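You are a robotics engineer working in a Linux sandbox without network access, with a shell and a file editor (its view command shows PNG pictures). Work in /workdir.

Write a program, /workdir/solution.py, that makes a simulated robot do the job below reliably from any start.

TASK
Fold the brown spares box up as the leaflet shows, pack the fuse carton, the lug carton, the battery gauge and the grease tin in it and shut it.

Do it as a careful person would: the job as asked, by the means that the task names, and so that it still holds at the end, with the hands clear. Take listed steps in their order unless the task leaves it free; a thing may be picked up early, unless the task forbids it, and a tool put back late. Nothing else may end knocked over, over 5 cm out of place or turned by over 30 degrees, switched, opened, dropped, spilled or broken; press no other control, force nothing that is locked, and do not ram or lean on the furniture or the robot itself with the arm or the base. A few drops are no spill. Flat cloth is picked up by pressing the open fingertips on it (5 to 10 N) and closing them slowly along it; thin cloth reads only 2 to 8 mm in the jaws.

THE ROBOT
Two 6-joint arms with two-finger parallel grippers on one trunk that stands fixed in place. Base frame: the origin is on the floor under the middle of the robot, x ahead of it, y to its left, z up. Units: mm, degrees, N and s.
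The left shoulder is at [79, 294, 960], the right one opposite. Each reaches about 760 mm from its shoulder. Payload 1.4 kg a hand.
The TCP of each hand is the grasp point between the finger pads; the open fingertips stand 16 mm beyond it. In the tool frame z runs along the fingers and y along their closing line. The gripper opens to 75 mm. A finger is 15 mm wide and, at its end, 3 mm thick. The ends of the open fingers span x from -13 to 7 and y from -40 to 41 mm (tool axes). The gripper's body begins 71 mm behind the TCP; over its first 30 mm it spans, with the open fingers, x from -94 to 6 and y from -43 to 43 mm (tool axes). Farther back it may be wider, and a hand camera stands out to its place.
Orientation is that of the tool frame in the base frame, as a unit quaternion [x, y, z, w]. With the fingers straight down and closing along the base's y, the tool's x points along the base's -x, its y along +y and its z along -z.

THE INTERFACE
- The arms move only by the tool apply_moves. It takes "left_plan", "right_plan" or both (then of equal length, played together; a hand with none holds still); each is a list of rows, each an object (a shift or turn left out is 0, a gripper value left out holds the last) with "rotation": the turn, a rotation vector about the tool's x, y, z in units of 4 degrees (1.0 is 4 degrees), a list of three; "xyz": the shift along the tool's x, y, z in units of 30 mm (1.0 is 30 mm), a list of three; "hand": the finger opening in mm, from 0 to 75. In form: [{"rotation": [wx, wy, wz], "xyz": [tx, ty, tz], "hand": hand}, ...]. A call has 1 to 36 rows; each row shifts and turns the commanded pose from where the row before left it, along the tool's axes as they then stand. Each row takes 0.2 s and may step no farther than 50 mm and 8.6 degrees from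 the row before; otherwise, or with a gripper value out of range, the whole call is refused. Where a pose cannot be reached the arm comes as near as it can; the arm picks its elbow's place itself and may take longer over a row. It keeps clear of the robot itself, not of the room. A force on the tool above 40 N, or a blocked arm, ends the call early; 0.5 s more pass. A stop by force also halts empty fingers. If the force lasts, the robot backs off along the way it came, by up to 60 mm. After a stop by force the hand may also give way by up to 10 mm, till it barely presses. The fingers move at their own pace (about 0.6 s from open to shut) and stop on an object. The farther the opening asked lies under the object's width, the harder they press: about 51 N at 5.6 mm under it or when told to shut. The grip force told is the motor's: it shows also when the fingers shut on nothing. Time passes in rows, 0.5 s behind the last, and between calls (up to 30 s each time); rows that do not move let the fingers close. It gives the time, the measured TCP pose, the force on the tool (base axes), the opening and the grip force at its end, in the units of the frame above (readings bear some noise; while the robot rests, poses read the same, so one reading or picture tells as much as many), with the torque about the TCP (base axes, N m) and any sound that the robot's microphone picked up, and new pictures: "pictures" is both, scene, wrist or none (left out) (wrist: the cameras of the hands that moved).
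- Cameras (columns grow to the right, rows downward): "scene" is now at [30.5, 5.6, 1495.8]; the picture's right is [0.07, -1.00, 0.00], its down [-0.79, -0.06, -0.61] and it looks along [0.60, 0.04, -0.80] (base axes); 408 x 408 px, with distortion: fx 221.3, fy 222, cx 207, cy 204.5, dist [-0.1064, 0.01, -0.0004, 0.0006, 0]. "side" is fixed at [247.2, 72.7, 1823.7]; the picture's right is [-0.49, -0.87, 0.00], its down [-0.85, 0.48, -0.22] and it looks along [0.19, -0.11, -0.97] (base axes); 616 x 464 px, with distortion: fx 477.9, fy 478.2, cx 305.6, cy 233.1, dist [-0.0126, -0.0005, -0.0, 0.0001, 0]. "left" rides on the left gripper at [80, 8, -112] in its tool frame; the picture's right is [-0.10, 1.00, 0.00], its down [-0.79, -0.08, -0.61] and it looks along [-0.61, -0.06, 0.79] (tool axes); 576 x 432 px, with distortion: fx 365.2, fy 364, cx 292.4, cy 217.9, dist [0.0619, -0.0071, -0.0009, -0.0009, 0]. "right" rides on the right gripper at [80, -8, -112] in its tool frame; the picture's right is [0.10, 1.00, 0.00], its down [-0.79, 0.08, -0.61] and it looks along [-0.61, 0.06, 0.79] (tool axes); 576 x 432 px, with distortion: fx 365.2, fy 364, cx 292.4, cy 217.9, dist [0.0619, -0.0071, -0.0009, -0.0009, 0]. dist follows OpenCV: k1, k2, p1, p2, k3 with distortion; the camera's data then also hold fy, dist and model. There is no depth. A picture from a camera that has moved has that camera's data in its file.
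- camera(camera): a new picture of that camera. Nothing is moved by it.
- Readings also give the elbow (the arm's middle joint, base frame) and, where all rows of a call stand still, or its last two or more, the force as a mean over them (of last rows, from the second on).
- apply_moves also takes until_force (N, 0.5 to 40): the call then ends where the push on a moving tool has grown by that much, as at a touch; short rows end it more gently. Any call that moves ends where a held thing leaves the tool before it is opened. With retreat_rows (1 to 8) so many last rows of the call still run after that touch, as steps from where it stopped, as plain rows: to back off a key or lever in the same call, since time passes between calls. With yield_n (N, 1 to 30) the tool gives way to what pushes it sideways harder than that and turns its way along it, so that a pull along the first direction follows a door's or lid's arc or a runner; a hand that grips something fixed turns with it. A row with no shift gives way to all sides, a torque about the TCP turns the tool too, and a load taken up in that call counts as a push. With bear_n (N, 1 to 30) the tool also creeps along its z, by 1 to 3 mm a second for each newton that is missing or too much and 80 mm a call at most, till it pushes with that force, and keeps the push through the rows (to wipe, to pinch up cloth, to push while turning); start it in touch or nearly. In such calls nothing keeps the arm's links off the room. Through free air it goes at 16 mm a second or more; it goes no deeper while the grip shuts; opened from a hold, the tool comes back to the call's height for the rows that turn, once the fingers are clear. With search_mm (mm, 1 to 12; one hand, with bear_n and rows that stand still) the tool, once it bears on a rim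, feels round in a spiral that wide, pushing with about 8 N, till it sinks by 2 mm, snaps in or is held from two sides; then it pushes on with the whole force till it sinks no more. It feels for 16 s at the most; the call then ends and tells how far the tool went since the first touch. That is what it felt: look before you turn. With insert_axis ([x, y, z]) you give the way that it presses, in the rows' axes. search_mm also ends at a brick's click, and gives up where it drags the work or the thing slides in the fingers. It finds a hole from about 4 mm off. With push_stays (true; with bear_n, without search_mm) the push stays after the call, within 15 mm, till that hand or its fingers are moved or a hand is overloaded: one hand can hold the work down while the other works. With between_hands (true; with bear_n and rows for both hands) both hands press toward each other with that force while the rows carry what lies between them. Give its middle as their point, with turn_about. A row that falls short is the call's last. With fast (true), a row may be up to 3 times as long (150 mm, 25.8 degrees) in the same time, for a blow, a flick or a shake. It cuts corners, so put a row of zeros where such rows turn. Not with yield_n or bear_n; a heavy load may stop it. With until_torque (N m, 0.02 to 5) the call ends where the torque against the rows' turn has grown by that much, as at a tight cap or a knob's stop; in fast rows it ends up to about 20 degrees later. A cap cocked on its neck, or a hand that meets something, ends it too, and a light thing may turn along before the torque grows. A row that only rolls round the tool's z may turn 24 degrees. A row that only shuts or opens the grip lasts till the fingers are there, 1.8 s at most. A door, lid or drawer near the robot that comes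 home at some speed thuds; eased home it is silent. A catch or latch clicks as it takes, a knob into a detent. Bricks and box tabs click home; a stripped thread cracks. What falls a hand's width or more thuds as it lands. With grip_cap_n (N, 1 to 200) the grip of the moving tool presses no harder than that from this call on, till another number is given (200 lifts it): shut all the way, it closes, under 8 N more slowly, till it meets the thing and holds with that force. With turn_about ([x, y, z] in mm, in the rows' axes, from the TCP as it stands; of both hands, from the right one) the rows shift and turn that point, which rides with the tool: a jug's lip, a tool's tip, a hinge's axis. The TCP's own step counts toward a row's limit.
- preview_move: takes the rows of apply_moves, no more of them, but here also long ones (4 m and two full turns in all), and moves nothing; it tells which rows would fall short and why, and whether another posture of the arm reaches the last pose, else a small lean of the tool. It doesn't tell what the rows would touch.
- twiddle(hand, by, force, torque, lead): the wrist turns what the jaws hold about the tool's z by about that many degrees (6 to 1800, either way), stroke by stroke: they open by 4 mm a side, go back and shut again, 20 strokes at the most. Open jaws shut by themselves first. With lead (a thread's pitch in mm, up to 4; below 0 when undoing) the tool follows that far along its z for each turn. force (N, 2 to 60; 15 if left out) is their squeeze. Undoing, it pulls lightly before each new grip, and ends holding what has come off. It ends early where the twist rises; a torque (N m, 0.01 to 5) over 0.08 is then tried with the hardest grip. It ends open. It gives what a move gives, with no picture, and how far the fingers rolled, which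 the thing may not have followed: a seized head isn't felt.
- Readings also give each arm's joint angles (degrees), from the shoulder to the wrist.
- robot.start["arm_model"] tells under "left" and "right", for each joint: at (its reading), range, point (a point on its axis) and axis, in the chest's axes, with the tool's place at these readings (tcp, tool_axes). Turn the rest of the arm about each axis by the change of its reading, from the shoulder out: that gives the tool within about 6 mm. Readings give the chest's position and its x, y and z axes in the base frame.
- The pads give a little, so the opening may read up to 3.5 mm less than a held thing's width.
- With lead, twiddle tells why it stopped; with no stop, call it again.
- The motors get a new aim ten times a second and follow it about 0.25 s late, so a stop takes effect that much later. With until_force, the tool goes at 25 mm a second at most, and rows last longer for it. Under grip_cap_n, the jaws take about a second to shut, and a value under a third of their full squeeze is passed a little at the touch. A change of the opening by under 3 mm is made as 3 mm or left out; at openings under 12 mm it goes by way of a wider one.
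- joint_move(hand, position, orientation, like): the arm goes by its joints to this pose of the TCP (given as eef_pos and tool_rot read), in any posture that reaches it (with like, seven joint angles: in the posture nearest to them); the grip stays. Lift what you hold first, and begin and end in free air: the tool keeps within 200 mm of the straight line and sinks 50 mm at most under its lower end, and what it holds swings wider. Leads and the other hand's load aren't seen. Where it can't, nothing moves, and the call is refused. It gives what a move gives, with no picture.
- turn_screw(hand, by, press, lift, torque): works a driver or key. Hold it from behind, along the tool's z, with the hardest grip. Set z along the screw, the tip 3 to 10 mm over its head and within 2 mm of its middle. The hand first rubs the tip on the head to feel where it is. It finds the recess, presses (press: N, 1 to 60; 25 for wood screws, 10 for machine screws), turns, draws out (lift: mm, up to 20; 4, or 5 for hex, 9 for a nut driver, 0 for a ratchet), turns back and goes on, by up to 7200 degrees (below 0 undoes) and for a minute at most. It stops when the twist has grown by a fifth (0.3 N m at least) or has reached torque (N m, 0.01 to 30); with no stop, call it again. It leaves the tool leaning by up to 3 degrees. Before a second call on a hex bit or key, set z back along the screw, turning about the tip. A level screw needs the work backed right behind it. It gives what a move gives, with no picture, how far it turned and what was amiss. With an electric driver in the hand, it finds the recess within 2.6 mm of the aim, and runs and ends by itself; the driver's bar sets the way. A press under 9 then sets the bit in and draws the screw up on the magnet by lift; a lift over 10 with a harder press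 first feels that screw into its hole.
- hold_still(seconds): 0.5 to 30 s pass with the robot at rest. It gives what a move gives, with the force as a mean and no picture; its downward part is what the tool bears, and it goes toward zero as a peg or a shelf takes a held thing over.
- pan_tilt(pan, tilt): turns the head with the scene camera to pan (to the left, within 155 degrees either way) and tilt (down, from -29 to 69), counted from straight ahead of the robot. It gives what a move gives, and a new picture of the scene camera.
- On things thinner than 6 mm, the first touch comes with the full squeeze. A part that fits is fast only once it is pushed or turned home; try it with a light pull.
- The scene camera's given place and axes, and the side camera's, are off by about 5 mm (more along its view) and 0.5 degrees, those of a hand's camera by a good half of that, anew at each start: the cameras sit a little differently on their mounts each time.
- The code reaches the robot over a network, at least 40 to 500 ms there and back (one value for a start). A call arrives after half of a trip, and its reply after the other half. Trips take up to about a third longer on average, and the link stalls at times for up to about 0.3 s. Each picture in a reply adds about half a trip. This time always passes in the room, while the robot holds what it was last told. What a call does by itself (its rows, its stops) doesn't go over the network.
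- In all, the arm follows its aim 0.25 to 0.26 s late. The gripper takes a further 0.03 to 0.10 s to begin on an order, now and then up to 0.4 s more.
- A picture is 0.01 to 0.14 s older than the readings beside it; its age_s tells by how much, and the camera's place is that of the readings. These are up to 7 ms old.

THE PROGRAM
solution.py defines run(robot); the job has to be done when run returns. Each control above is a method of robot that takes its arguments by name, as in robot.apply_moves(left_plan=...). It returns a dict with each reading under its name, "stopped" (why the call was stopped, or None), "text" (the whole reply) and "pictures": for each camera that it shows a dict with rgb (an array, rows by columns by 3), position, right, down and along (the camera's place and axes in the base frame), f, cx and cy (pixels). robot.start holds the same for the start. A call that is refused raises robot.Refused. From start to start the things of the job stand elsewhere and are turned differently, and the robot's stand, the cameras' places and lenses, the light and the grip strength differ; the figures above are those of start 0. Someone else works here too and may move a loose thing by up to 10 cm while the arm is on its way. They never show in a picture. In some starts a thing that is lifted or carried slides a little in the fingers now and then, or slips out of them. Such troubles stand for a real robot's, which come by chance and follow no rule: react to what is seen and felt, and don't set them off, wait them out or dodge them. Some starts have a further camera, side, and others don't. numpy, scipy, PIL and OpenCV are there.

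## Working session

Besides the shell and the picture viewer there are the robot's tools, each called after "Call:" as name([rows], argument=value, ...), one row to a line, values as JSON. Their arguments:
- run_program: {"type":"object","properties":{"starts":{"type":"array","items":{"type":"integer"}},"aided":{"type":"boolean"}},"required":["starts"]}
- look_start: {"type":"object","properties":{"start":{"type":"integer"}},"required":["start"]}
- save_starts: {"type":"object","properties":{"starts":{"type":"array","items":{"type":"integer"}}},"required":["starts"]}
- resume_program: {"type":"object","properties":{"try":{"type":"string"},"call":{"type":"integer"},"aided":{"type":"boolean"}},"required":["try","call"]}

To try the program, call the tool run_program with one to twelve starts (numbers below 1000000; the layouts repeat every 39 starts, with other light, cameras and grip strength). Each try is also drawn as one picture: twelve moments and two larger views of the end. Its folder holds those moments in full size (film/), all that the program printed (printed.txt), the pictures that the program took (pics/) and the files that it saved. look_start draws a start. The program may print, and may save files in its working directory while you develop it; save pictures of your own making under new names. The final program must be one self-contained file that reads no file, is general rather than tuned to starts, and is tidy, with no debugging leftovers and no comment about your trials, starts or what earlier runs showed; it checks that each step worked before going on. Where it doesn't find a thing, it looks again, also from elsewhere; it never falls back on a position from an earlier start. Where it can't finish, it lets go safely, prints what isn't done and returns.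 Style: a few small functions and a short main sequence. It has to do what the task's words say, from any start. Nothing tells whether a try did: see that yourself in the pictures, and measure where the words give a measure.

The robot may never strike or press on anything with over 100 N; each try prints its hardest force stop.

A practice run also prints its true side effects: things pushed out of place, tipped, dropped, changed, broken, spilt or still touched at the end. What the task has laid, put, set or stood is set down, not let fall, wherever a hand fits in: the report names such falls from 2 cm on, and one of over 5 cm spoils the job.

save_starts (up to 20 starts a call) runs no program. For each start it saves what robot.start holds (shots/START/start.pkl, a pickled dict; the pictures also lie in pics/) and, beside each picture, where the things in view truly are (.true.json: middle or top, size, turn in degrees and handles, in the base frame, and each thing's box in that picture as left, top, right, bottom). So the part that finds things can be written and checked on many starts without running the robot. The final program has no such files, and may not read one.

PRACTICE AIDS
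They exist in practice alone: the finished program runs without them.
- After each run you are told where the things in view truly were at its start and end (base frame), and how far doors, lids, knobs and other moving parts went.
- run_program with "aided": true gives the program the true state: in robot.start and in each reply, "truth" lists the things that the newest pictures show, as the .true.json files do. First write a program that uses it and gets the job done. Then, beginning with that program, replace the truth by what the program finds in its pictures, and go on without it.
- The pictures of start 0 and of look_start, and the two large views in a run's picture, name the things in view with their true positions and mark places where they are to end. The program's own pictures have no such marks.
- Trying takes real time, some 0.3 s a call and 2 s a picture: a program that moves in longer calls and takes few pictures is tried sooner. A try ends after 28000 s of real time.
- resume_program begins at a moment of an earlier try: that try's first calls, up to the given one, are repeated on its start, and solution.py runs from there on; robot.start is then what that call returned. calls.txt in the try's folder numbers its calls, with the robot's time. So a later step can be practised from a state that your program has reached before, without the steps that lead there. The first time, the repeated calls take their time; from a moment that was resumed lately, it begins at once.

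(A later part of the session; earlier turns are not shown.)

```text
truly, at the start (base frame, mm): brown spares box middle [499.0, 61.0, 741.0], turned -179.0 degrees; fuse carton middle [437.0, 458.0, 749.0], turned -142.0 degrees; brown spares box inside top [499.0, 59.0, 743.0], turned -179.0 degrees; lug carton middle [388.0, 312.0, 750.0], turned -87.0 degrees; battery gauge middle [380.0, -229.0, 750.0], turned -163.0 degrees; grease tin middle [493.0, -338.0, 749.0], turned 16.0 degrees; brown spares box right back ear middle [380.0, -41.0, 741.0], turned to 0.0 degrees (shut 90.0, open 0.0); brown spares box right lid wing middle [391.0, -140.0, 741.0], turned to 0.0 degrees (shut 90.0, open 0.0); brown spares box right side middle [378.0, 60.0, 741.0], turned to 0.0 degrees (shut 90.0, open 0.0); brown spares box right front ear middle [377.0, 162.0, 741.0], turned to -0.0 degrees (shut 90.0, open 0.0); brown spares box lid middle [501.0, -135.0, 741.0], turned to 0.0 degrees (shut 90.0, open 0.0); brown spares box back wall middle [500.0, -40.0, 741.0], turned to -0.0 degrees (shut 90.0, open 0.0); brown spares box inner wall middle [497.0, 216.0, 741.0], turned to 0.0 degrees (shut 90.0, open 0.0); brown spares box lid flap middle [502.0, -226.0, 741.0], turned to 0.0 degrees (shut 90.0, open 0.0); brown spares box wall top middle [497.0, 189.0, 741.0], turned to -0.0 degrees (shut 90.0, open 0.0); brown spares box front wall middle [498.0, 162.0, 741.0], turned to -0.0 degrees (shut 90.0, open 0.0)
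truly, at the end (base frame, mm): brown spares box middle [498.0, 80.0, 742.0], turned 180.0 degrees; fuse carton middle [437.0, 458.0, 749.0], turned -142.0 degrees; brown spares box inside top [498.0, 78.0, 743.0], turned 180.0 degrees; lug carton middle [388.0, 312.0, 750.0], turned -87.0 degrees; battery gauge middle [380.0, -229.0, 750.0], turned -163.0 degrees; grease tin middle [493.0, -338.0, 749.0], turned 16.0 degrees; brown spares box right front ear middle [378.0, 183.0, 742.0], turned to 0.0 degrees (shut 90.0, open 0.0); brown spares box inner wall middle [499.0, 235.0, 742.0], turned to -0.3 degrees (shut 90.0, open 0.0); brown spares box wall top middle [499.0, 208.0, 742.0], turned to 0.6 degrees (shut 90.0, open 0.0); brown spares box lid flap middle [497.0, -207.0, 741.0], turned to 0.0 degrees (shut 90.0, open 0.0)
truly, parts that move: brown spares box right back ear turns from 90 (shut) to 0 (open) degrees: 0 at the start, 0 to 0 on the way, 0 at the end; brown spares box right lid wing turns from 90 (shut) to 0 (open) degrees: 0 at the start, 0 to 0 on the way, 0 at the end; brown spares box right side turns from 90 (shut) to 0 (open) degrees: 0 at the start, 0 to 0 on the way, 0 at the end; brown spares box right front ear turns from 90 (shut) to 0 (open) degrees: -0 at the start, -0 to 0.1 on the way, 0 at the end; brown spares box lid turns from 90 (shut) to 0 (open) degrees: 0 at the start, 0 to 0 on the way, 0 at the end; brown spares box back wall turns from 90 (shut) to 0 (open) degrees: -0 at the start, -0 to -0 on the way, 0 at the end; brown spares box inner wall turns from 90 (shut) to 0 (open) degrees: 0 at the start, -0.4 to 0 on the way, -0.3 at the end; brown spares box lid flap turns from 90 (shut) to 0 (open) degrees: 0 at the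 start, 0 to 0 on the way, 0 at the end

start 8: the program ran to its end; ended at 147 s after 85 calls; force stops 0; side effects: none; picture: runs/065_start8/film.png
truly, at the start (base frame, mm): brown spares box middle [422.0, 78.0, 741.0], turned -37.0 degrees; fuse carton middle [303.0, 544.0, 749.0], turned 173.0 degrees; brown spares box inside top [423.0, 79.0, 743.0], turned -37.0 degrees; lug carton middle [391.0, 525.0, 750.0], turned 90.0 degrees; battery gauge middle [343.0, -198.0, 750.0], turned -2.0 degrees; grease tin middle [547.0, -223.0, 749.0], turned -158.0 degrees; brown spares box left back ear middle [385.0, 230.0, 741.0], turned to 0.0 degrees (shut 90.0, open 0.0); brown spares box left side middle [325.0, 150.0, 741.0], turned to 0.0 degrees (shut 90.0, open 0.0); brown spares box left lid wing middle [452.0, 304.0, 741.0], turned to 0.0 degrees (shut 90.0, open 0.0); brown spares box left front ear middle [264.0, 67.0, 741.0], turned to -0.0 degrees (shut 90.0, open 0.0); brown spares box back wall middle [482.0, 159.0, 741.0], turned to -0.0 degrees (shut 90.0, open 0.0); brown spares box lid middle [539.0, 235.0, 741.0], turned to 0.0 degrees (shut 90.0, open 0.0); brown spares box front wall middle [362.0, -3.0, 741.0], turned to -0.0 degrees (shut 90.0, open 0.0); brown spares box wall top middle [345.0, -25.0, 741.0], turned to -0.0 degrees (shut 90.0, open 0.0); brown spares box lid flap middle [593.0, 309.0, 741.0], turned to 0.0 degrees (shut 90.0, open 0.0); brown spares box inner wall middle [329.0, -47.0, 741.0], turned to 0.0 degrees (shut 90.0, open 0.0)
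truly, at the end (base frame, mm): brown spares box middle [417.0, 69.0, 741.0], turned -36.0 degrees; fuse carton middle [303.0, 544.0, 749.0], turned 173.0 degrees; brown spares box inside top [418.0, 70.0, 743.0], turned -36.0 degrees; lug carton middle [391.0, 525.0, 750.0], turned 90.0 degrees; battery gauge middle [343.0, -198.0, 750.0], turned -2.0 degrees; grease tin middle [547.0, -223.0, 749.0], turned -158.0 degrees; brown spares box left lid wing middle [445.0, 295.0, 742.0], turned to 0.0 degrees (shut 90.0, open 0.0); brown spares box left back ear middle [382.0, 218.0, 755.0], turned to 0.1 degrees (shut 90.0, open 0.0); brown spares box left side middle [323.0, 137.0, 755.0], turned to 32.9 degrees (shut 90.0, open 0.0); brown spares box lid middle [532.0, 227.0, 742.0], turned to -0.0 degrees (shut 90.0, open 0.0)
truly, parts that move: brown spares box left back ear turns from 90 (shut) to 0 (open) degrees: 0 at the start, 0 to 0.2 on the way, 0.1 at the end; brown spares box left side turns from 90 (shut) to 0 (open) degrees: 0 at the start, 0 to 64.2 on the way, 32.9 at the end; brown spares box left lid wing turns from 90 (shut) to 0 (open) degrees: 0 at the start, 0 to 0 on the way, 0 at the end; brown spares box left front ear turns from 90 (shut) to 0 (open) degrees: -0 at the start, -0 to 0.3 on the way, 0.3 at the end; brown spares box back wall turns from 90 (shut) to 0 (open) degrees: -0 at the start, -0 to 0.1 on the way, 0 at the end; brown spares box lid turns from 90 (shut) to 0 (open) degrees: 0 at the start, -0.1 to 0 on the way, -0 at the end; brown spares box front wall turns from 90 (shut) to 0 (open) degrees: -0 at the start, -0.1 to 0.2 on the way, 0.2 at the end; brown spares box wall top turns from 90 (shut) to 0 (open) degrees: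 -0 at the start, -0 to 5.7 on the way, 5.6 at the end

start 12: the program ran to its end; ended at 286 s after 180 calls; force stops 1, the hardest at 53 N; side effects: none; picture: runs/065_start12/film.png
truly, at the start (base frame, mm): brown spares box middle [452.0, -10.0, 741.0], turned 160.0 degrees; fuse carton middle [320.0, 346.0, 749.0], turned -150.0 degrees; brown spares box inside top [451.0, -12.0, 743.0], turned 160.0 degrees; lug carton middle [531.0, 390.0, 750.0], turned 166.0 degrees; battery gauge middle [582.0, -325.0, 750.0], turned -118.0 degrees; grease tin middle [401.0, -422.0, 749.0], turned 86.0 degrees; brown spares box right front ear middle [373.0, 126.0, 741.0], turned to -0.0 degrees (shut 90.0, open 0.0); brown spares box right side middle [338.0, 30.0, 741.0], turned to 0.0 degrees (shut 90.0, open 0.0); brown spares box front wall middle [486.0, 85.0, 741.0], turned to -0.0 degrees (shut 90.0, open 0.0); brown spares box wall top middle [495.0, 110.0, 741.0], turned to -0.0 degrees (shut 90.0, open 0.0); brown spares box inner wall middle [504.0, 136.0, 741.0], turned to 0.0 degrees (shut 90.0, open 0.0); brown spares box right back ear middle [305.0, -64.0, 741.0], turned to 0.0 degrees (shut 90.0, open 0.0); brown spares box lid flap middle [355.0, -281.0, 741.0], turned to 0.0 degrees (shut 90.0, open 0.0); brown spares box back wall middle [418.0, -105.0, 741.0], turned to -0.0 degrees (shut 90.0, open 0.0); brown spares box right lid wing middle [281.0, -161.0, 741.0], turned to 0.0 degrees (shut 90.0, open 0.0); brown spares box left front ear middle [600.0, 46.0, 741.0], turned to -0.0 degrees (shut 90.0, open 0.0)
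truly, at the end (base frame, mm): brown spares box middle [487.0, 5.0, 742.0], turned 164.0 degrees; fuse carton middle [320.0, 346.0, 749.0], turned -150.0 degrees; brown spares box inside top [486.0, 4.0, 743.0], turned 164.0 degrees; lug carton middle [531.0, 390.0, 750.0], turned 166.0 degrees; battery gauge middle [582.0, -325.0, 750.0], turned -118.0 degrees; grease tin middle [401.0, -422.0, 749.0], turned 86.0 degrees; brown spares box lid flap middle [409.0, -263.0, 757.0], turned to 52.2 degrees (shut 90.0, open 0.0); brown spares box right lid wing middle [329.0, -157.0, 753.0], turned to 37.1 degrees (shut 90.0, open 0.0); brown spares box lid middle [432.0, -183.0, 741.0], turned to 0.0 degrees (shut 90.0, open 0.0); brown spares box right front ear middle [399.0, 137.0, 743.0], turned to 0.3 degrees (shut 90.0, open 0.0)
truly, parts that move: brown spares box right front ear turns from 90 (shut) to 0 (open) degrees: -0 at the start, -0 to 0.4 on the way, 0.3 at the end; brown spares box right side turns from 90 (shut) to 0 (open) degrees: 0 at the start, 0 to 3.8 on the way, 3.8 at the end; brown spares box front wall turns from 90 (shut) to 0 (open) degrees: -0 at the start, -0.2 to 0.6 on the way, 0 at the end; brown spares box wall top turns from 90 (shut) to 0 (open) degrees: -0 at the start, -0 to 53.3 on the way, 25 at the end; brown spares box inner wall turns from 90 (shut) to 0 (open) degrees: 0 at the start, -1.1 to 10.6 on the way, 0 at the end; brown spares box right back ear turns from 90 (shut) to 0 (open) degrees: 0 at the start, 0 to 0.6 on the way, 0.4 at the end; brown spares box lid flap turns from 90 (shut) to 0 (open) degrees: 0 at the start, 0 to 106.5 on the way, 52.2 at the end; brown spares box back wall turns from 90 (shut) to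 0 (open) degrees: -0 at the start, -0.2 to 0.1 on the way, -0.1 at the end

start 17: the program ran to its end; ended at 12 s after 13 calls; force stops 0; side effects: none; picture: runs/065_start17/film.png
truly, at the start (base frame, mm): brown spares box middle [521.0, 92.0, 741.0], turned -166.0 degrees; fuse carton middle [490.0, 477.0, 749.0], turned 95.0 degrees; brown spares box inside top [522.0, 90.0, 743.0], turned -166.0 degrees; lug carton middle [646.0, 430.0, 750.0], turned 131.0 degrees; battery gauge middle [472.0, -341.0, 750.0], turned 127.0 degrees; grease tin middle [564.0, -354.0, 749.0], turned 141.0 degrees; brown spares box right front ear middle [379.0, 162.0, 741.0], turned to -0.0 degrees (shut 90.0, open 0.0); brown spares box inner wall middle [484.0, 242.0, 741.0], turned to 0.0 degrees (shut 90.0, open 0.0); brown spares box wall top middle [490.0, 216.0, 741.0], turned to -0.0 degrees (shut 90.0, open 0.0); brown spares box front wall middle [497.0, 189.0, 741.0], turned to -0.0 degrees (shut 90.0, open 0.0); brown spares box right side middle [404.0, 63.0, 741.0], turned to 0.0 degrees (shut 90.0, open 0.0); brown spares box right back ear middle [428.0, -35.0, 741.0], turned to 0.0 degrees (shut 90.0, open 0.0); brown spares box left front ear middle [613.0, 220.0, 741.0], turned to -0.0 degrees (shut 90.0, open 0.0); brown spares box back wall middle [545.0, -6.0, 741.0], turned to -0.0 degrees (shut 90.0, open 0.0); brown spares box left side middle [638.0, 121.0, 741.0], turned to 0.0 degrees (shut 90.0, open 0.0); brown spares box right lid wing middle [462.0, -128.0, 741.0], turned to 0.0 degrees (shut 90.0, open 0.0)
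truly, at the end (base frame, mm): brown spares box middle [521.0, 92.0, 741.0], turned -166.0 degrees; fuse carton middle [490.0, 477.0, 749.0], turned 95.0 degrees; brown spares box inside top [522.0, 90.0, 743.0], turned -166.0 degrees; lug carton middle [646.0, 430.0, 750.0], turned 131.0 degrees; battery gauge middle [472.0, -341.0, 750.0], turned 127.0 degrees; grease tin middle [564.0, -354.0, 749.0], turned 141.0 degrees; brown spares box inner wall middle [484.0, 242.0, 741.0], turned to 0.0 degrees (shut 90.0, open 0.0); brown spares box right front ear middle [379.0, 162.0, 741.0], turned to -0.0 degrees (shut 90.0, open 0.0); brown spares box wall top middle [490.0, 216.0, 741.0], turned to -0.0 degrees (shut 90.0, open 0.0)
truly, parts that move: brown spares box right front ear turns from 90 (shut) to 0 (open) degrees: -0 at the start, -0 to -0 on the way, -0 at the end; brown spares box inner wall turns from 90 (shut) to 0 (open) degrees: 0 at the start, 0 to 0 on the way, 0 at the end; brown spares box wall top turns from 90 (shut) to 0 (open) degrees: -0 at the start, -0 to -0 on the way, -0 at the end; brown spares box front wall turns from 90 (shut) to 0 (open) degrees: -0 at the start, -0 to -0 on the way, -0 at the end; brown spares box right side turns from 90 (shut) to 0 (open) degrees: 0 at the start, 0 to 0 on the way, 0 at the end; brown spares box right back ear turns from 90 (shut) to 0 (open) degrees: 0 at the start, 0 to 0 on the way, 0 at the end; brown spares box left front ear turns from 90 (shut) to 0 (open) degrees: -0 at the start, -0 to -0 on the way, -0 at the end; brown spares box back wall turns from 90 (shut) to 0 (open) degrees: -0 at the start, -0 to -0 on the way, -0 at the end

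start 2: the program ran to its end; ended at 328 s after 135 calls; force stops 1, the hardest at 40 N; side effects: none; picture: runs/065_start2/film.png
truly, at the start (base frame, mm): brown spares box middle [439.0, 100.0, 741.0], turned -156.0 degrees; fuse carton middle [561.0, 364.0, 749.0], turned -77.0 degrees; brown spares box inside top [439.0, 98.0, 743.0], turned -156.0 degrees; lug carton middle [405.0, 357.0, 750.0], turned -117.0 degrees; battery gauge middle [330.0, -270.0, 750.0], turned 120.0 degrees; grease tin middle [483.0, -333.0, 749.0], turned 4.0 degrees; brown spares box inner wall middle [376.0, 242.0, 741.0], turned to 0.0 degrees (shut 90.0, open 0.0); brown spares box wall top middle [387.0, 217.0, 741.0], turned to -0.0 degrees (shut 90.0, open 0.0); brown spares box front wall middle [398.0, 192.0, 741.0], turned to -0.0 degrees (shut 90.0, open 0.0); brown spares box right front ear middle [287.0, 145.0, 741.0], turned to -0.0 degrees (shut 90.0, open 0.0); brown spares box right back ear middle [369.0, -40.0, 741.0], turned to 0.0 degrees (shut 90.0, open 0.0); brown spares box right side middle [328.0, 51.0, 741.0], turned to 0.0 degrees (shut 90.0, open 0.0); brown spares box right lid wing middle [419.0, -127.0, 741.0], turned to 0.0 degrees (shut 90.0, open 0.0); brown spares box left front ear middle [508.0, 242.0, 741.0], turned to -0.0 degrees (shut 90.0, open 0.0); brown spares box left side middle [549.0, 149.0, 741.0], turned to 0.0 degrees (shut 90.0, open 0.0); brown spares box back wall middle [480.0, 8.0, 741.0], turned to -0.0 degrees (shut 90.0, open 0.0)
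truly, at the end (base frame, mm): brown spares box middle [444.0, 95.0, 741.0], turned -155.0 degrees; fuse carton middle [561.0, 364.0, 749.0], turned -77.0 degrees; brown spares box inside top [444.0, 94.0, 743.0], turned -155.0 degrees; lug carton middle [405.0, 357.0, 750.0], turned -117.0 degrees; battery gauge middle [330.0, -270.0, 750.0], turned 120.0 degrees; grease tin middle [483.0, -333.0, 749.0], turned 4.0 degrees; brown spares box inner wall middle [380.0, 234.0, 754.0], turned to -0.1 degrees (shut 90.0, open 0.0); brown spares box wall top middle [390.0, 212.0, 743.0], turned to 24.4 degrees (shut 90.0, open 0.0); brown spares box front wall middle [402.0, 187.0, 742.0], turned to 0.0 degrees (shut 90.0, open 0.0); brown spares box right front ear middle [296.0, 140.0, 756.0], turned to 0.2 degrees (shut 90.0, open 0.0); brown spares box left front ear middle [510.0, 239.0, 742.0], turned to 0.1 degrees (shut 90.0, open 0.0)
truly, parts that move: brown spares box inner wall turns from 90 (shut) to 0 (open) degrees: 0 at the start, -1.3 to 13.8 on the way, -0.1 at the end; brown spares box wall top turns from 90 (shut) to 0 (open) degrees: -0 at the start, -0 to 52.2 on the way, 24.4 at the end; brown spares box front wall turns from 90 (shut) to 0 (open) degrees: -0 at the start, -0.3 to 0.2 on the way, 0 at the end; brown spares box right front ear turns from 90 (shut) to 0 (open) degrees: -0 at the start, -0 to 0.3 on the way, 0.2 at the end; brown spares box right back ear turns from 90 (shut) to 0 (open) degrees: 0 at the start, 0 to 0.2 on the way, 0.2 at the end; brown spares box right side turns from 90 (shut) to 0 (open) degrees: 0 at the start, 0 to 66.5 on the way, 36.4 at the end; brown spares box right lid wing turns from 90 (shut) to 0 (open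) degrees: 0 at the start, 0 to 0.1 on the way, 0.1 at the end; brown spares box left front ear turns from 90 (shut) to 0 (open) degrees: -0 at the start, -0 to 0.1 on the way, 0.1 at the end

start 5: the program ran to its end; ended at 400 s after 212 calls; force stops 0; side effects: none; picture: runs/065_start5/film.png
truly, at the start (base frame, mm): brown spares box middle [367.0, -42.0, 741.0], turned 169.0 degrees; fuse carton middle [310.0, 313.0, 749.0], turned -57.0 degrees; brown spares box inside top [367.0, -43.0, 743.0], turned 169.0 degrees; lug carton middle [483.0, 388.0, 750.0], turned -91.0 degrees; battery gauge middle [499.0, -364.0, 750.0], turned -20.0 degrees; grease tin middle [405.0, -412.0, 749.0], turned -101.0 degrees; brown spares box lid middle [330.0, -234.0, 741.0], turned to -0.0 degrees (shut 90.0, open 0.0); brown spares box right front ear middle [268.0, 82.0, 741.0], turned to -0.0 degrees (shut 90.0, open 0.0); brown spares box back wall middle [348.0, -140.0, 741.0], turned to -0.0 degrees (shut 90.0, open 0.0); brown spares box wall top middle [391.0, 84.0, 741.0], turned to -0.0 degrees (shut 90.0, open 0.0); brown spares box inner wall middle [396.0, 111.0, 741.0], turned to -0.0 degrees (shut 90.0, open 0.0); brown spares box front wall middle [386.0, 57.0, 741.0], turned to -0.0 degrees (shut 90.0, open 0.0); brown spares box left lid wing middle [437.0, -258.0, 741.0], turned to 0.0 degrees (shut 90.0, open 0.0); brown spares box right lid wing middle [221.0, -216.0, 741.0], turned to 0.0 degrees (shut 90.0, open 0.0); brown spares box lid flap middle [312.0, -324.0, 741.0], turned to 0.0 degrees (shut 90.0, open 0.0); brown spares box left back ear middle [466.0, -163.0, 741.0], turned to 0.0 degrees (shut 90.0,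 open 0.0)
truly, at the end (base frame, mm): brown spares box middle [362.0, -32.0, 741.0], turned 172.0 degrees; fuse carton middle [310.0, 313.0, 749.0], turned -57.0 degrees; brown spares box inside top [362.0, -33.0, 743.0], turned 172.0 degrees; lug carton middle [483.0, 388.0, 750.0], turned -91.0 degrees; battery gauge middle [499.0, -364.0, 750.0], turned -20.0 degrees; grease tin middle [405.0, -412.0, 749.0], turned -101.0 degrees; brown spares box lid flap middle [325.0, -312.0, 754.0], turned to 38.3 degrees (shut 90.0, open 0.0); brown spares box right lid wing middle [227.0, -215.0, 742.0], turned to 0.3 degrees (shut 90.0, open 0.0); brown spares box lid middle [337.0, -226.0, 742.0], turned to -0.0 degrees (shut 90.0, open 0.0); brown spares box left lid wing middle [445.0, -244.0, 744.0], turned to 7.1 degrees (shut 90.0, open 0.0); brown spares box back wall middle [349.0, -132.0, 742.0], turned to 0.0 degrees (shut 90.0, open 0.0); brown spares box right back ear middle [230.0, -115.0, 742.0], turned to 0.1 degrees (shut 90.0, open 0.0); brown spares box inner wall middle [383.0, 120.0, 753.0], turned to -0.1 degrees (shut 90.0, open 0.0)
truly, parts that move: brown spares box lid turns from 90 (shut) to 0 (open) degrees: -0 at the start, -0.2 to 0.1 on the way, -0 at the end; brown spares box right front ear turns from 90 (shut) to 0 (open) degrees: -0 at the start, -0 to 0.4 on the way, 0.4 at the end; brown spares box back wall turns from 90 (shut) to 0 (open) degrees: -0 at the start, -0.2 to 0.2 on the way, 0 at the end; brown spares box wall top turns from 90 (shut) to 0 (open) degrees: -0 at the start, -0 to 48 on the way, 21 at the end; brown spares box inner wall turns from 90 (shut) to 0 (open) degrees: -0 at the start, -1.1 to 14.7 on the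 way, -0.1 at the end; brown spares box front wall turns from 90 (shut) to 0 (open) degrees: -0 at the start, -1.1 to 0.3 on the way, 0.3 at the end; brown spares box left lid wing turns from 90 (shut) to 0 (open) degrees: 0 at the start, 0 to 7.1 on the way, 7.1 at the end; brown spares box right lid wing turns from 90 (shut) to 0 (open) degrees: 0 at the start, 0 to 0.3 on the way, 0.3 at the end

start 6: the program ran to its end; ended at 445 s after 245 calls; force stops 0; side effects: none; picture: runs/065_start6/film.png
truly, at the start (base frame, mm): brown spares box middle [370.0, 4.0, 741.0], turned -14.0 degrees; fuse carton middle [219.0, 288.0, 749.0], turned 50.0 degrees; brown spares box inside top [370.0, 6.0, 743.0], turned -14.0 degrees; lug carton middle [345.0, 387.0, 750.0], turned 42.0 degrees; battery gauge middle [235.0, -315.0, 750.0], turned 54.0 degrees; grease tin middle [404.0, -262.0, 749.0], turned 175.0 degrees; brown spares box left back ear middle [277.0, 131.0, 741.0], turned to 0.0 degrees (shut 90.0, open 0.0); brown spares box back wall middle [394.0, 102.0, 741.0], turned to -0.0 degrees (shut 90.0, open 0.0); brown spares box left side middle [253.0, 33.0, 741.0], turned to 0.0 degrees (shut 90.0, open 0.0); brown spares box left lid wing middle [311.0, 224.0, 741.0], turned to 0.0 degrees (shut 90.0, open 0.0); brown spares box lid middle [418.0, 195.0, 741.0], turned to 0.0 degrees (shut 90.0, open 0.0); brown spares box left front ear middle [228.0, -66.0, 741.0], turned to -0.0 degrees (shut 90.0, open 0.0); brown spares box wall top middle [339.0, -120.0, 741.0], turned to -0.0 degrees (shut 90.0, open 0.0); brown spares box front wall middle [345.0, -94.0, 741.0], turned to -0.0 degrees (shut 90.0, open 0.0); brown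 spares box inner wall middle [332.0, -146.0, 741.0], turned to 0.0 degrees (shut 90.0, open 0.0); brown spares box lid flap middle [440.0, 283.0, 741.0], turned to 0.0 degrees (shut 90.0, open 0.0)
truly, at the end (base frame, mm): brown spares box middle [371.0, -7.0, 742.0], turned -13.0 degrees; fuse carton middle [219.0, 288.0, 749.0], turned 50.0 degrees; brown spares box inside top [371.0, -5.0, 743.0], turned -13.0 degrees; lug carton middle [345.0, 387.0, 750.0], turned 42.0 degrees; battery gauge middle [235.0, -315.0, 750.0], turned 54.0 degrees; grease tin middle [404.0, -262.0, 749.0], turned 175.0 degrees; brown spares box left lid wing middle [310.0, 212.0, 749.0], turned to 22.6 degrees (shut 90.0, open 0.0); brown spares box lid flap middle [436.0, 269.0, 753.0], turned to 36.5 degrees (shut 90.0, open 0.0); brown spares box inner wall middle [335.0, -158.0, 743.0], turned to -1.0 degrees (shut 90.0, open 0.0); brown spares box lid middle [416.0, 184.0, 742.0], turned to -0.0 degrees (shut 90.0, open 0.0); brown spares box wall top middle [341.0, -132.0, 742.0], turned to 3.9 degrees (shut 90.0, open 0.0); brown spares box left back ear middle [276.0, 118.0, 742.0], turned to 0.3 degrees (shut 90.0, open 0.0)
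truly, parts that move: brown spares box left back ear turns from 90 (shut) to 0 (open) degrees: 0 at the start, 0 to 0.3 on the way, 0.3 at the end; brown spares box back wall turns from 90 (shut) to 0 (open) degrees: -0 at the start, -0.3 to 0.1 on the way, -0 at the end; brown spares box left side turns from 90 (shut) to 0 (open) degrees: 0 at the start, 0 to 0.4 on the way, 0.2 at the end; brown spares box left lid wing turns from 90 (shut) to 0 (open) degrees: 0 at the start, 0 to 44.9 on the way, 22.6 at the end; brown spares box lid turns from 90 (shut) to 0 (open) degrees: 0 at the start, -0.1 to 0.2 on the way, -0 at the end; brown spares box left front ear turns from 90 (shut) to 0 (open) degrees: -0 at the start, -0 to 0.1 on the way, 0.1 at the end; brown spares box wall top turns from 90 (shut) to 0 (open) degrees: -0 at the start, -0 to 3.9 on the way, 3.9 at the end; brown spares box front wall turns from 90 (shut) to 0 (open) degrees: -0 at the start, -0.1 to 0.2 on the way, 0.1 at the end

start 9: the program ran to its end; ended at 355 s after 175 calls; force stops 0; side effects: none; picture: runs/065_start9/film.png
truly, at the start (base frame, mm): brown spares box middle [408.0, 29.0, 741.0], turned -13.0 degrees; fuse carton middle [533.0, 390.0, 749.0], turned -64.0 degrees; brown spares box inside top [409.0, 31.0, 743.0], turned -13.0 degrees; lug carton middle [343.0, 433.0, 750.0], turned -126.0 degrees; battery gauge middle [345.0, -242.0, 750.0], turned 178.0 degrees; grease tin middle [457.0, -271.0, 749.0], turned -176.0 degrees; brown spares box left lid wing middle [344.0, 247.0, 741.0], turned to 0.0 degrees (shut 90.0, open 0.0); brown spares box wall top middle [380.0, -96.0, 741.0], turned to -0.0 degrees (shut 90.0, open 0.0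); brown spares box inner wall middle [375.0, -122.0, 741.0], turned to 0.0 degrees (shut 90.0, open 0.0); brown spares box front wall middle [386.0, -69.0, 741.0], turned to -0.0 degrees (shut 90.0, open 0.0); brown spares box left front ear middle [268.0, -45.0, 741.0], turned to -0.0 degrees (shut 90.0, open 0.0); brown spares box left back ear middle [312.0, 153.0, 741.0], turned to 0.0 degrees (shut 90.0, open 0.0); brown spares box lid middle [451.0, 221.0, 741.0], turned to 0.0 degrees (shut 90.0, open 0.0); brown spares box left side middle [290.0, 55.0, 741.0], turned to 0.0 degrees (shut 90.0, open 0.0); brown spares box back wall middle [430.0, 127.0, 741.0], turned to -0.0 degrees (shut 90.0, open 0.0); brown spares box lid flap middle [471.0, 309.0, 741.0], turned to 0.0 degrees (shut 90.0, open 0.0)
truly, at the end (base frame, mm): brown spares box middle [410.0, 43.0, 742.0], turned -11.0 degrees; fuse carton middle [533.0, 390.0, 749.0], turned -64.0 degrees; brown spares box inside top [411.0, 45.0, 743.0], turned -11.0 degrees; lug carton middle [343.0, 433.0, 750.0], turned -126.0 degrees; battery gauge middle [345.0, -242.0, 750.0], turned 178.0 degrees; grease tin middle [457.0, -271.0, 749.0], turned -176.0 degrees; brown spares box left lid wing middle [342.0, 260.0, 749.0], turned to 24.7 degrees (shut 90.0, open 0.0); brown spares box lid flap middle [465.0, 325.0, 742.0], turned to 0.3 degrees (shut 90.0, open 0.0); brown spares box lid middle [448.0, 236.0, 741.0], turned to 0.1 degrees (shut 90.0, open 0.0); brown spares box left back ear middle [311.0, 164.0, 742.0], turned to 0.2 degrees (shut 90.0, open 0.0)
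truly, parts that move: brown spares box left lid wing turns from 90 (shut) to 0 (open) degrees: 0 at the start, 0 to 53.9 on the way, 24.7 at the end; brown spares box wall top turns from 90 (shut) to 0 (open) degrees: -0 at the start, -0 to 33.3 on the way, 10.1 at the end; brown spares box inner wall turns from 90 (shut) to 0 (open) degrees: 0 at the start, -1.5 to 12.9 on the way, 0.2 at the end; brown spares box front wall turns from 90 (shut) to 0 (open) degrees: -0 at the start, -1.1 to -0 on the way, -0.5 at the end; brown spares box left front ear turns from 90 (shut) to 0 (open) degrees: -0 at the start, -0 to 0.2 on the way, 0.2 at the end; brown spares box left back ear turns from 90 (shut) to 0 (open) degrees: 0 at the start, 0 to 0.2 on the way, 0.2 at the end; brown spares box lid turns from 90 (shut) to 0 (open) degrees: 0 at the start, 0 to 0.2 on the way, 0.1 at the end; brown spares box left side turns from 90 (shut) to 0 (open) degrees: 0 at the start, 0 to 0.1 on the way, 0.1 at the end

start 16: the program ran to its end; ended at 222 s after 103 calls; force stops 0; side effects: none; picture: runs/065_start16/film.png
truly, at the start (base frame, mm): brown spares box middle [501.0, 18.0, 741.0], turned -5.0 degrees; fuse carton middle [321.0, 224.0, 749.0], turned -119.0 degrees; brown spares box inside top [501.0, 20.0, 743.0], turned -5.0 degrees; lug carton middle [390.0, 381.0, 750.0], turned 123.0 degrees; battery gauge middle [484.0, -320.0, 750.0], turned -131.0 degrees; grease tin middle [372.0, -406.0, 749.0], turned -21.0 degrees; brown spares box left back ear middle [389.0, 128.0, 741.0], turned to 0.0 degrees (shut 90.0, open 0.0); brown spares box left front ear middle [372.0, -74.0, 741.0], turned to -0.0 degrees (shut 90.0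, open 0.0); brown spares box left side middle [381.0, 28.0, 741.0], turned to 0.0 degrees (shut 90.0, open 0.0); brown spares box left lid wing middle [407.0, 226.0, 741.0], turned to 0.0 degrees (shut 90.0, open 0.0); brown spares box inner wall middle [488.0, -136.0, 741.0], turned to 0.0 degrees (shut 90.0, open 0.0); brown spares box wall top middle [490.0, -109.0, 741.0], turned to -0.0 degrees (shut 90.0, open 0.0); brown spares box front wall middle [493.0, -82.0, 741.0], turned to -0.0 degrees (shut 90.0, open 0.0); brown spares box back wall middle [509.0, 119.0, 741.0], turned to -0.0 degrees (shut 90.0, open 0.0); brown spares box lid middle [517.0, 214.0, 741.0], turned to 0.0 degrees (shut 90.0, open 0.0); brown spares box lid flap middle [524.0, 305.0, 741.0], turned to 0.0 degrees (shut 90.0, open 0.0)
truly, at the end (base frame, mm): brown spares box middle [500.0, 20.0, 741.0], turned -5.0 degrees; fuse carton middle [321.0, 224.0, 749.0], turned -119.0 degrees; brown spares box inside top [501.0, 22.0, 743.0], turned -5.0 degrees; lug carton middle [390.0, 381.0, 750.0], turned 123.0 degrees; battery gauge middle [484.0, -320.0, 750.0], turned -131.0 degrees; grease tin middle [372.0, -406.0, 749.0], turned -21.0 degrees; brown spares box left lid wing middle [407.0, 228.0, 742.0], turned to 0.2 degrees (shut 90.0, open 0.0); brown spares box lid flap middle [524.0, 304.0, 751.0], turned to 30.3 degrees (shut 90.0, open 0.0); brown spares box lid middle [517.0, 216.0, 741.0], turned to -0.0 degrees (shut 90.0, open 0.0)
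truly, parts that move: brown spares box left back ear turns from 90 (shut) to 0 (open) degrees: 0 at the start, 0 to 0 on the way, 0 at the end; brown spares box left front ear turns from 90 (shut) to 0 (open) degrees: -0 at the start, -0 to -0 on the way, -0 at the end; brown spares box left side turns from 90 (shut) to 0 (open) degrees: 0 at the start, 0 to 0.1 on the way, 0.1 at the end; brown spares box left lid wing turns from 90 (shut) to 0 (open) degrees: 0 at the start, 0 to 0.2 on the way, 0.2 at the end; brown spares box inner wall turns from 90 (shut) to 0 (open) degrees: 0 at the start, 0 to 0 on the way, 0 at the end; brown spares box wall top turns from 90 (shut) to 0 (open) degrees: -0 at the start, -0 to -0 on the way, -0 at the end; brown spares box front wall turns from 90 (shut) to 0 (open) degrees: -0 at the start, -0 to -0 on the way, -0 at the end; brown spares box back wall turns from 90 (shut) to 0 (open) degrees: -0 at the start, -0.2 to -0 on the way, 0 at the end
```

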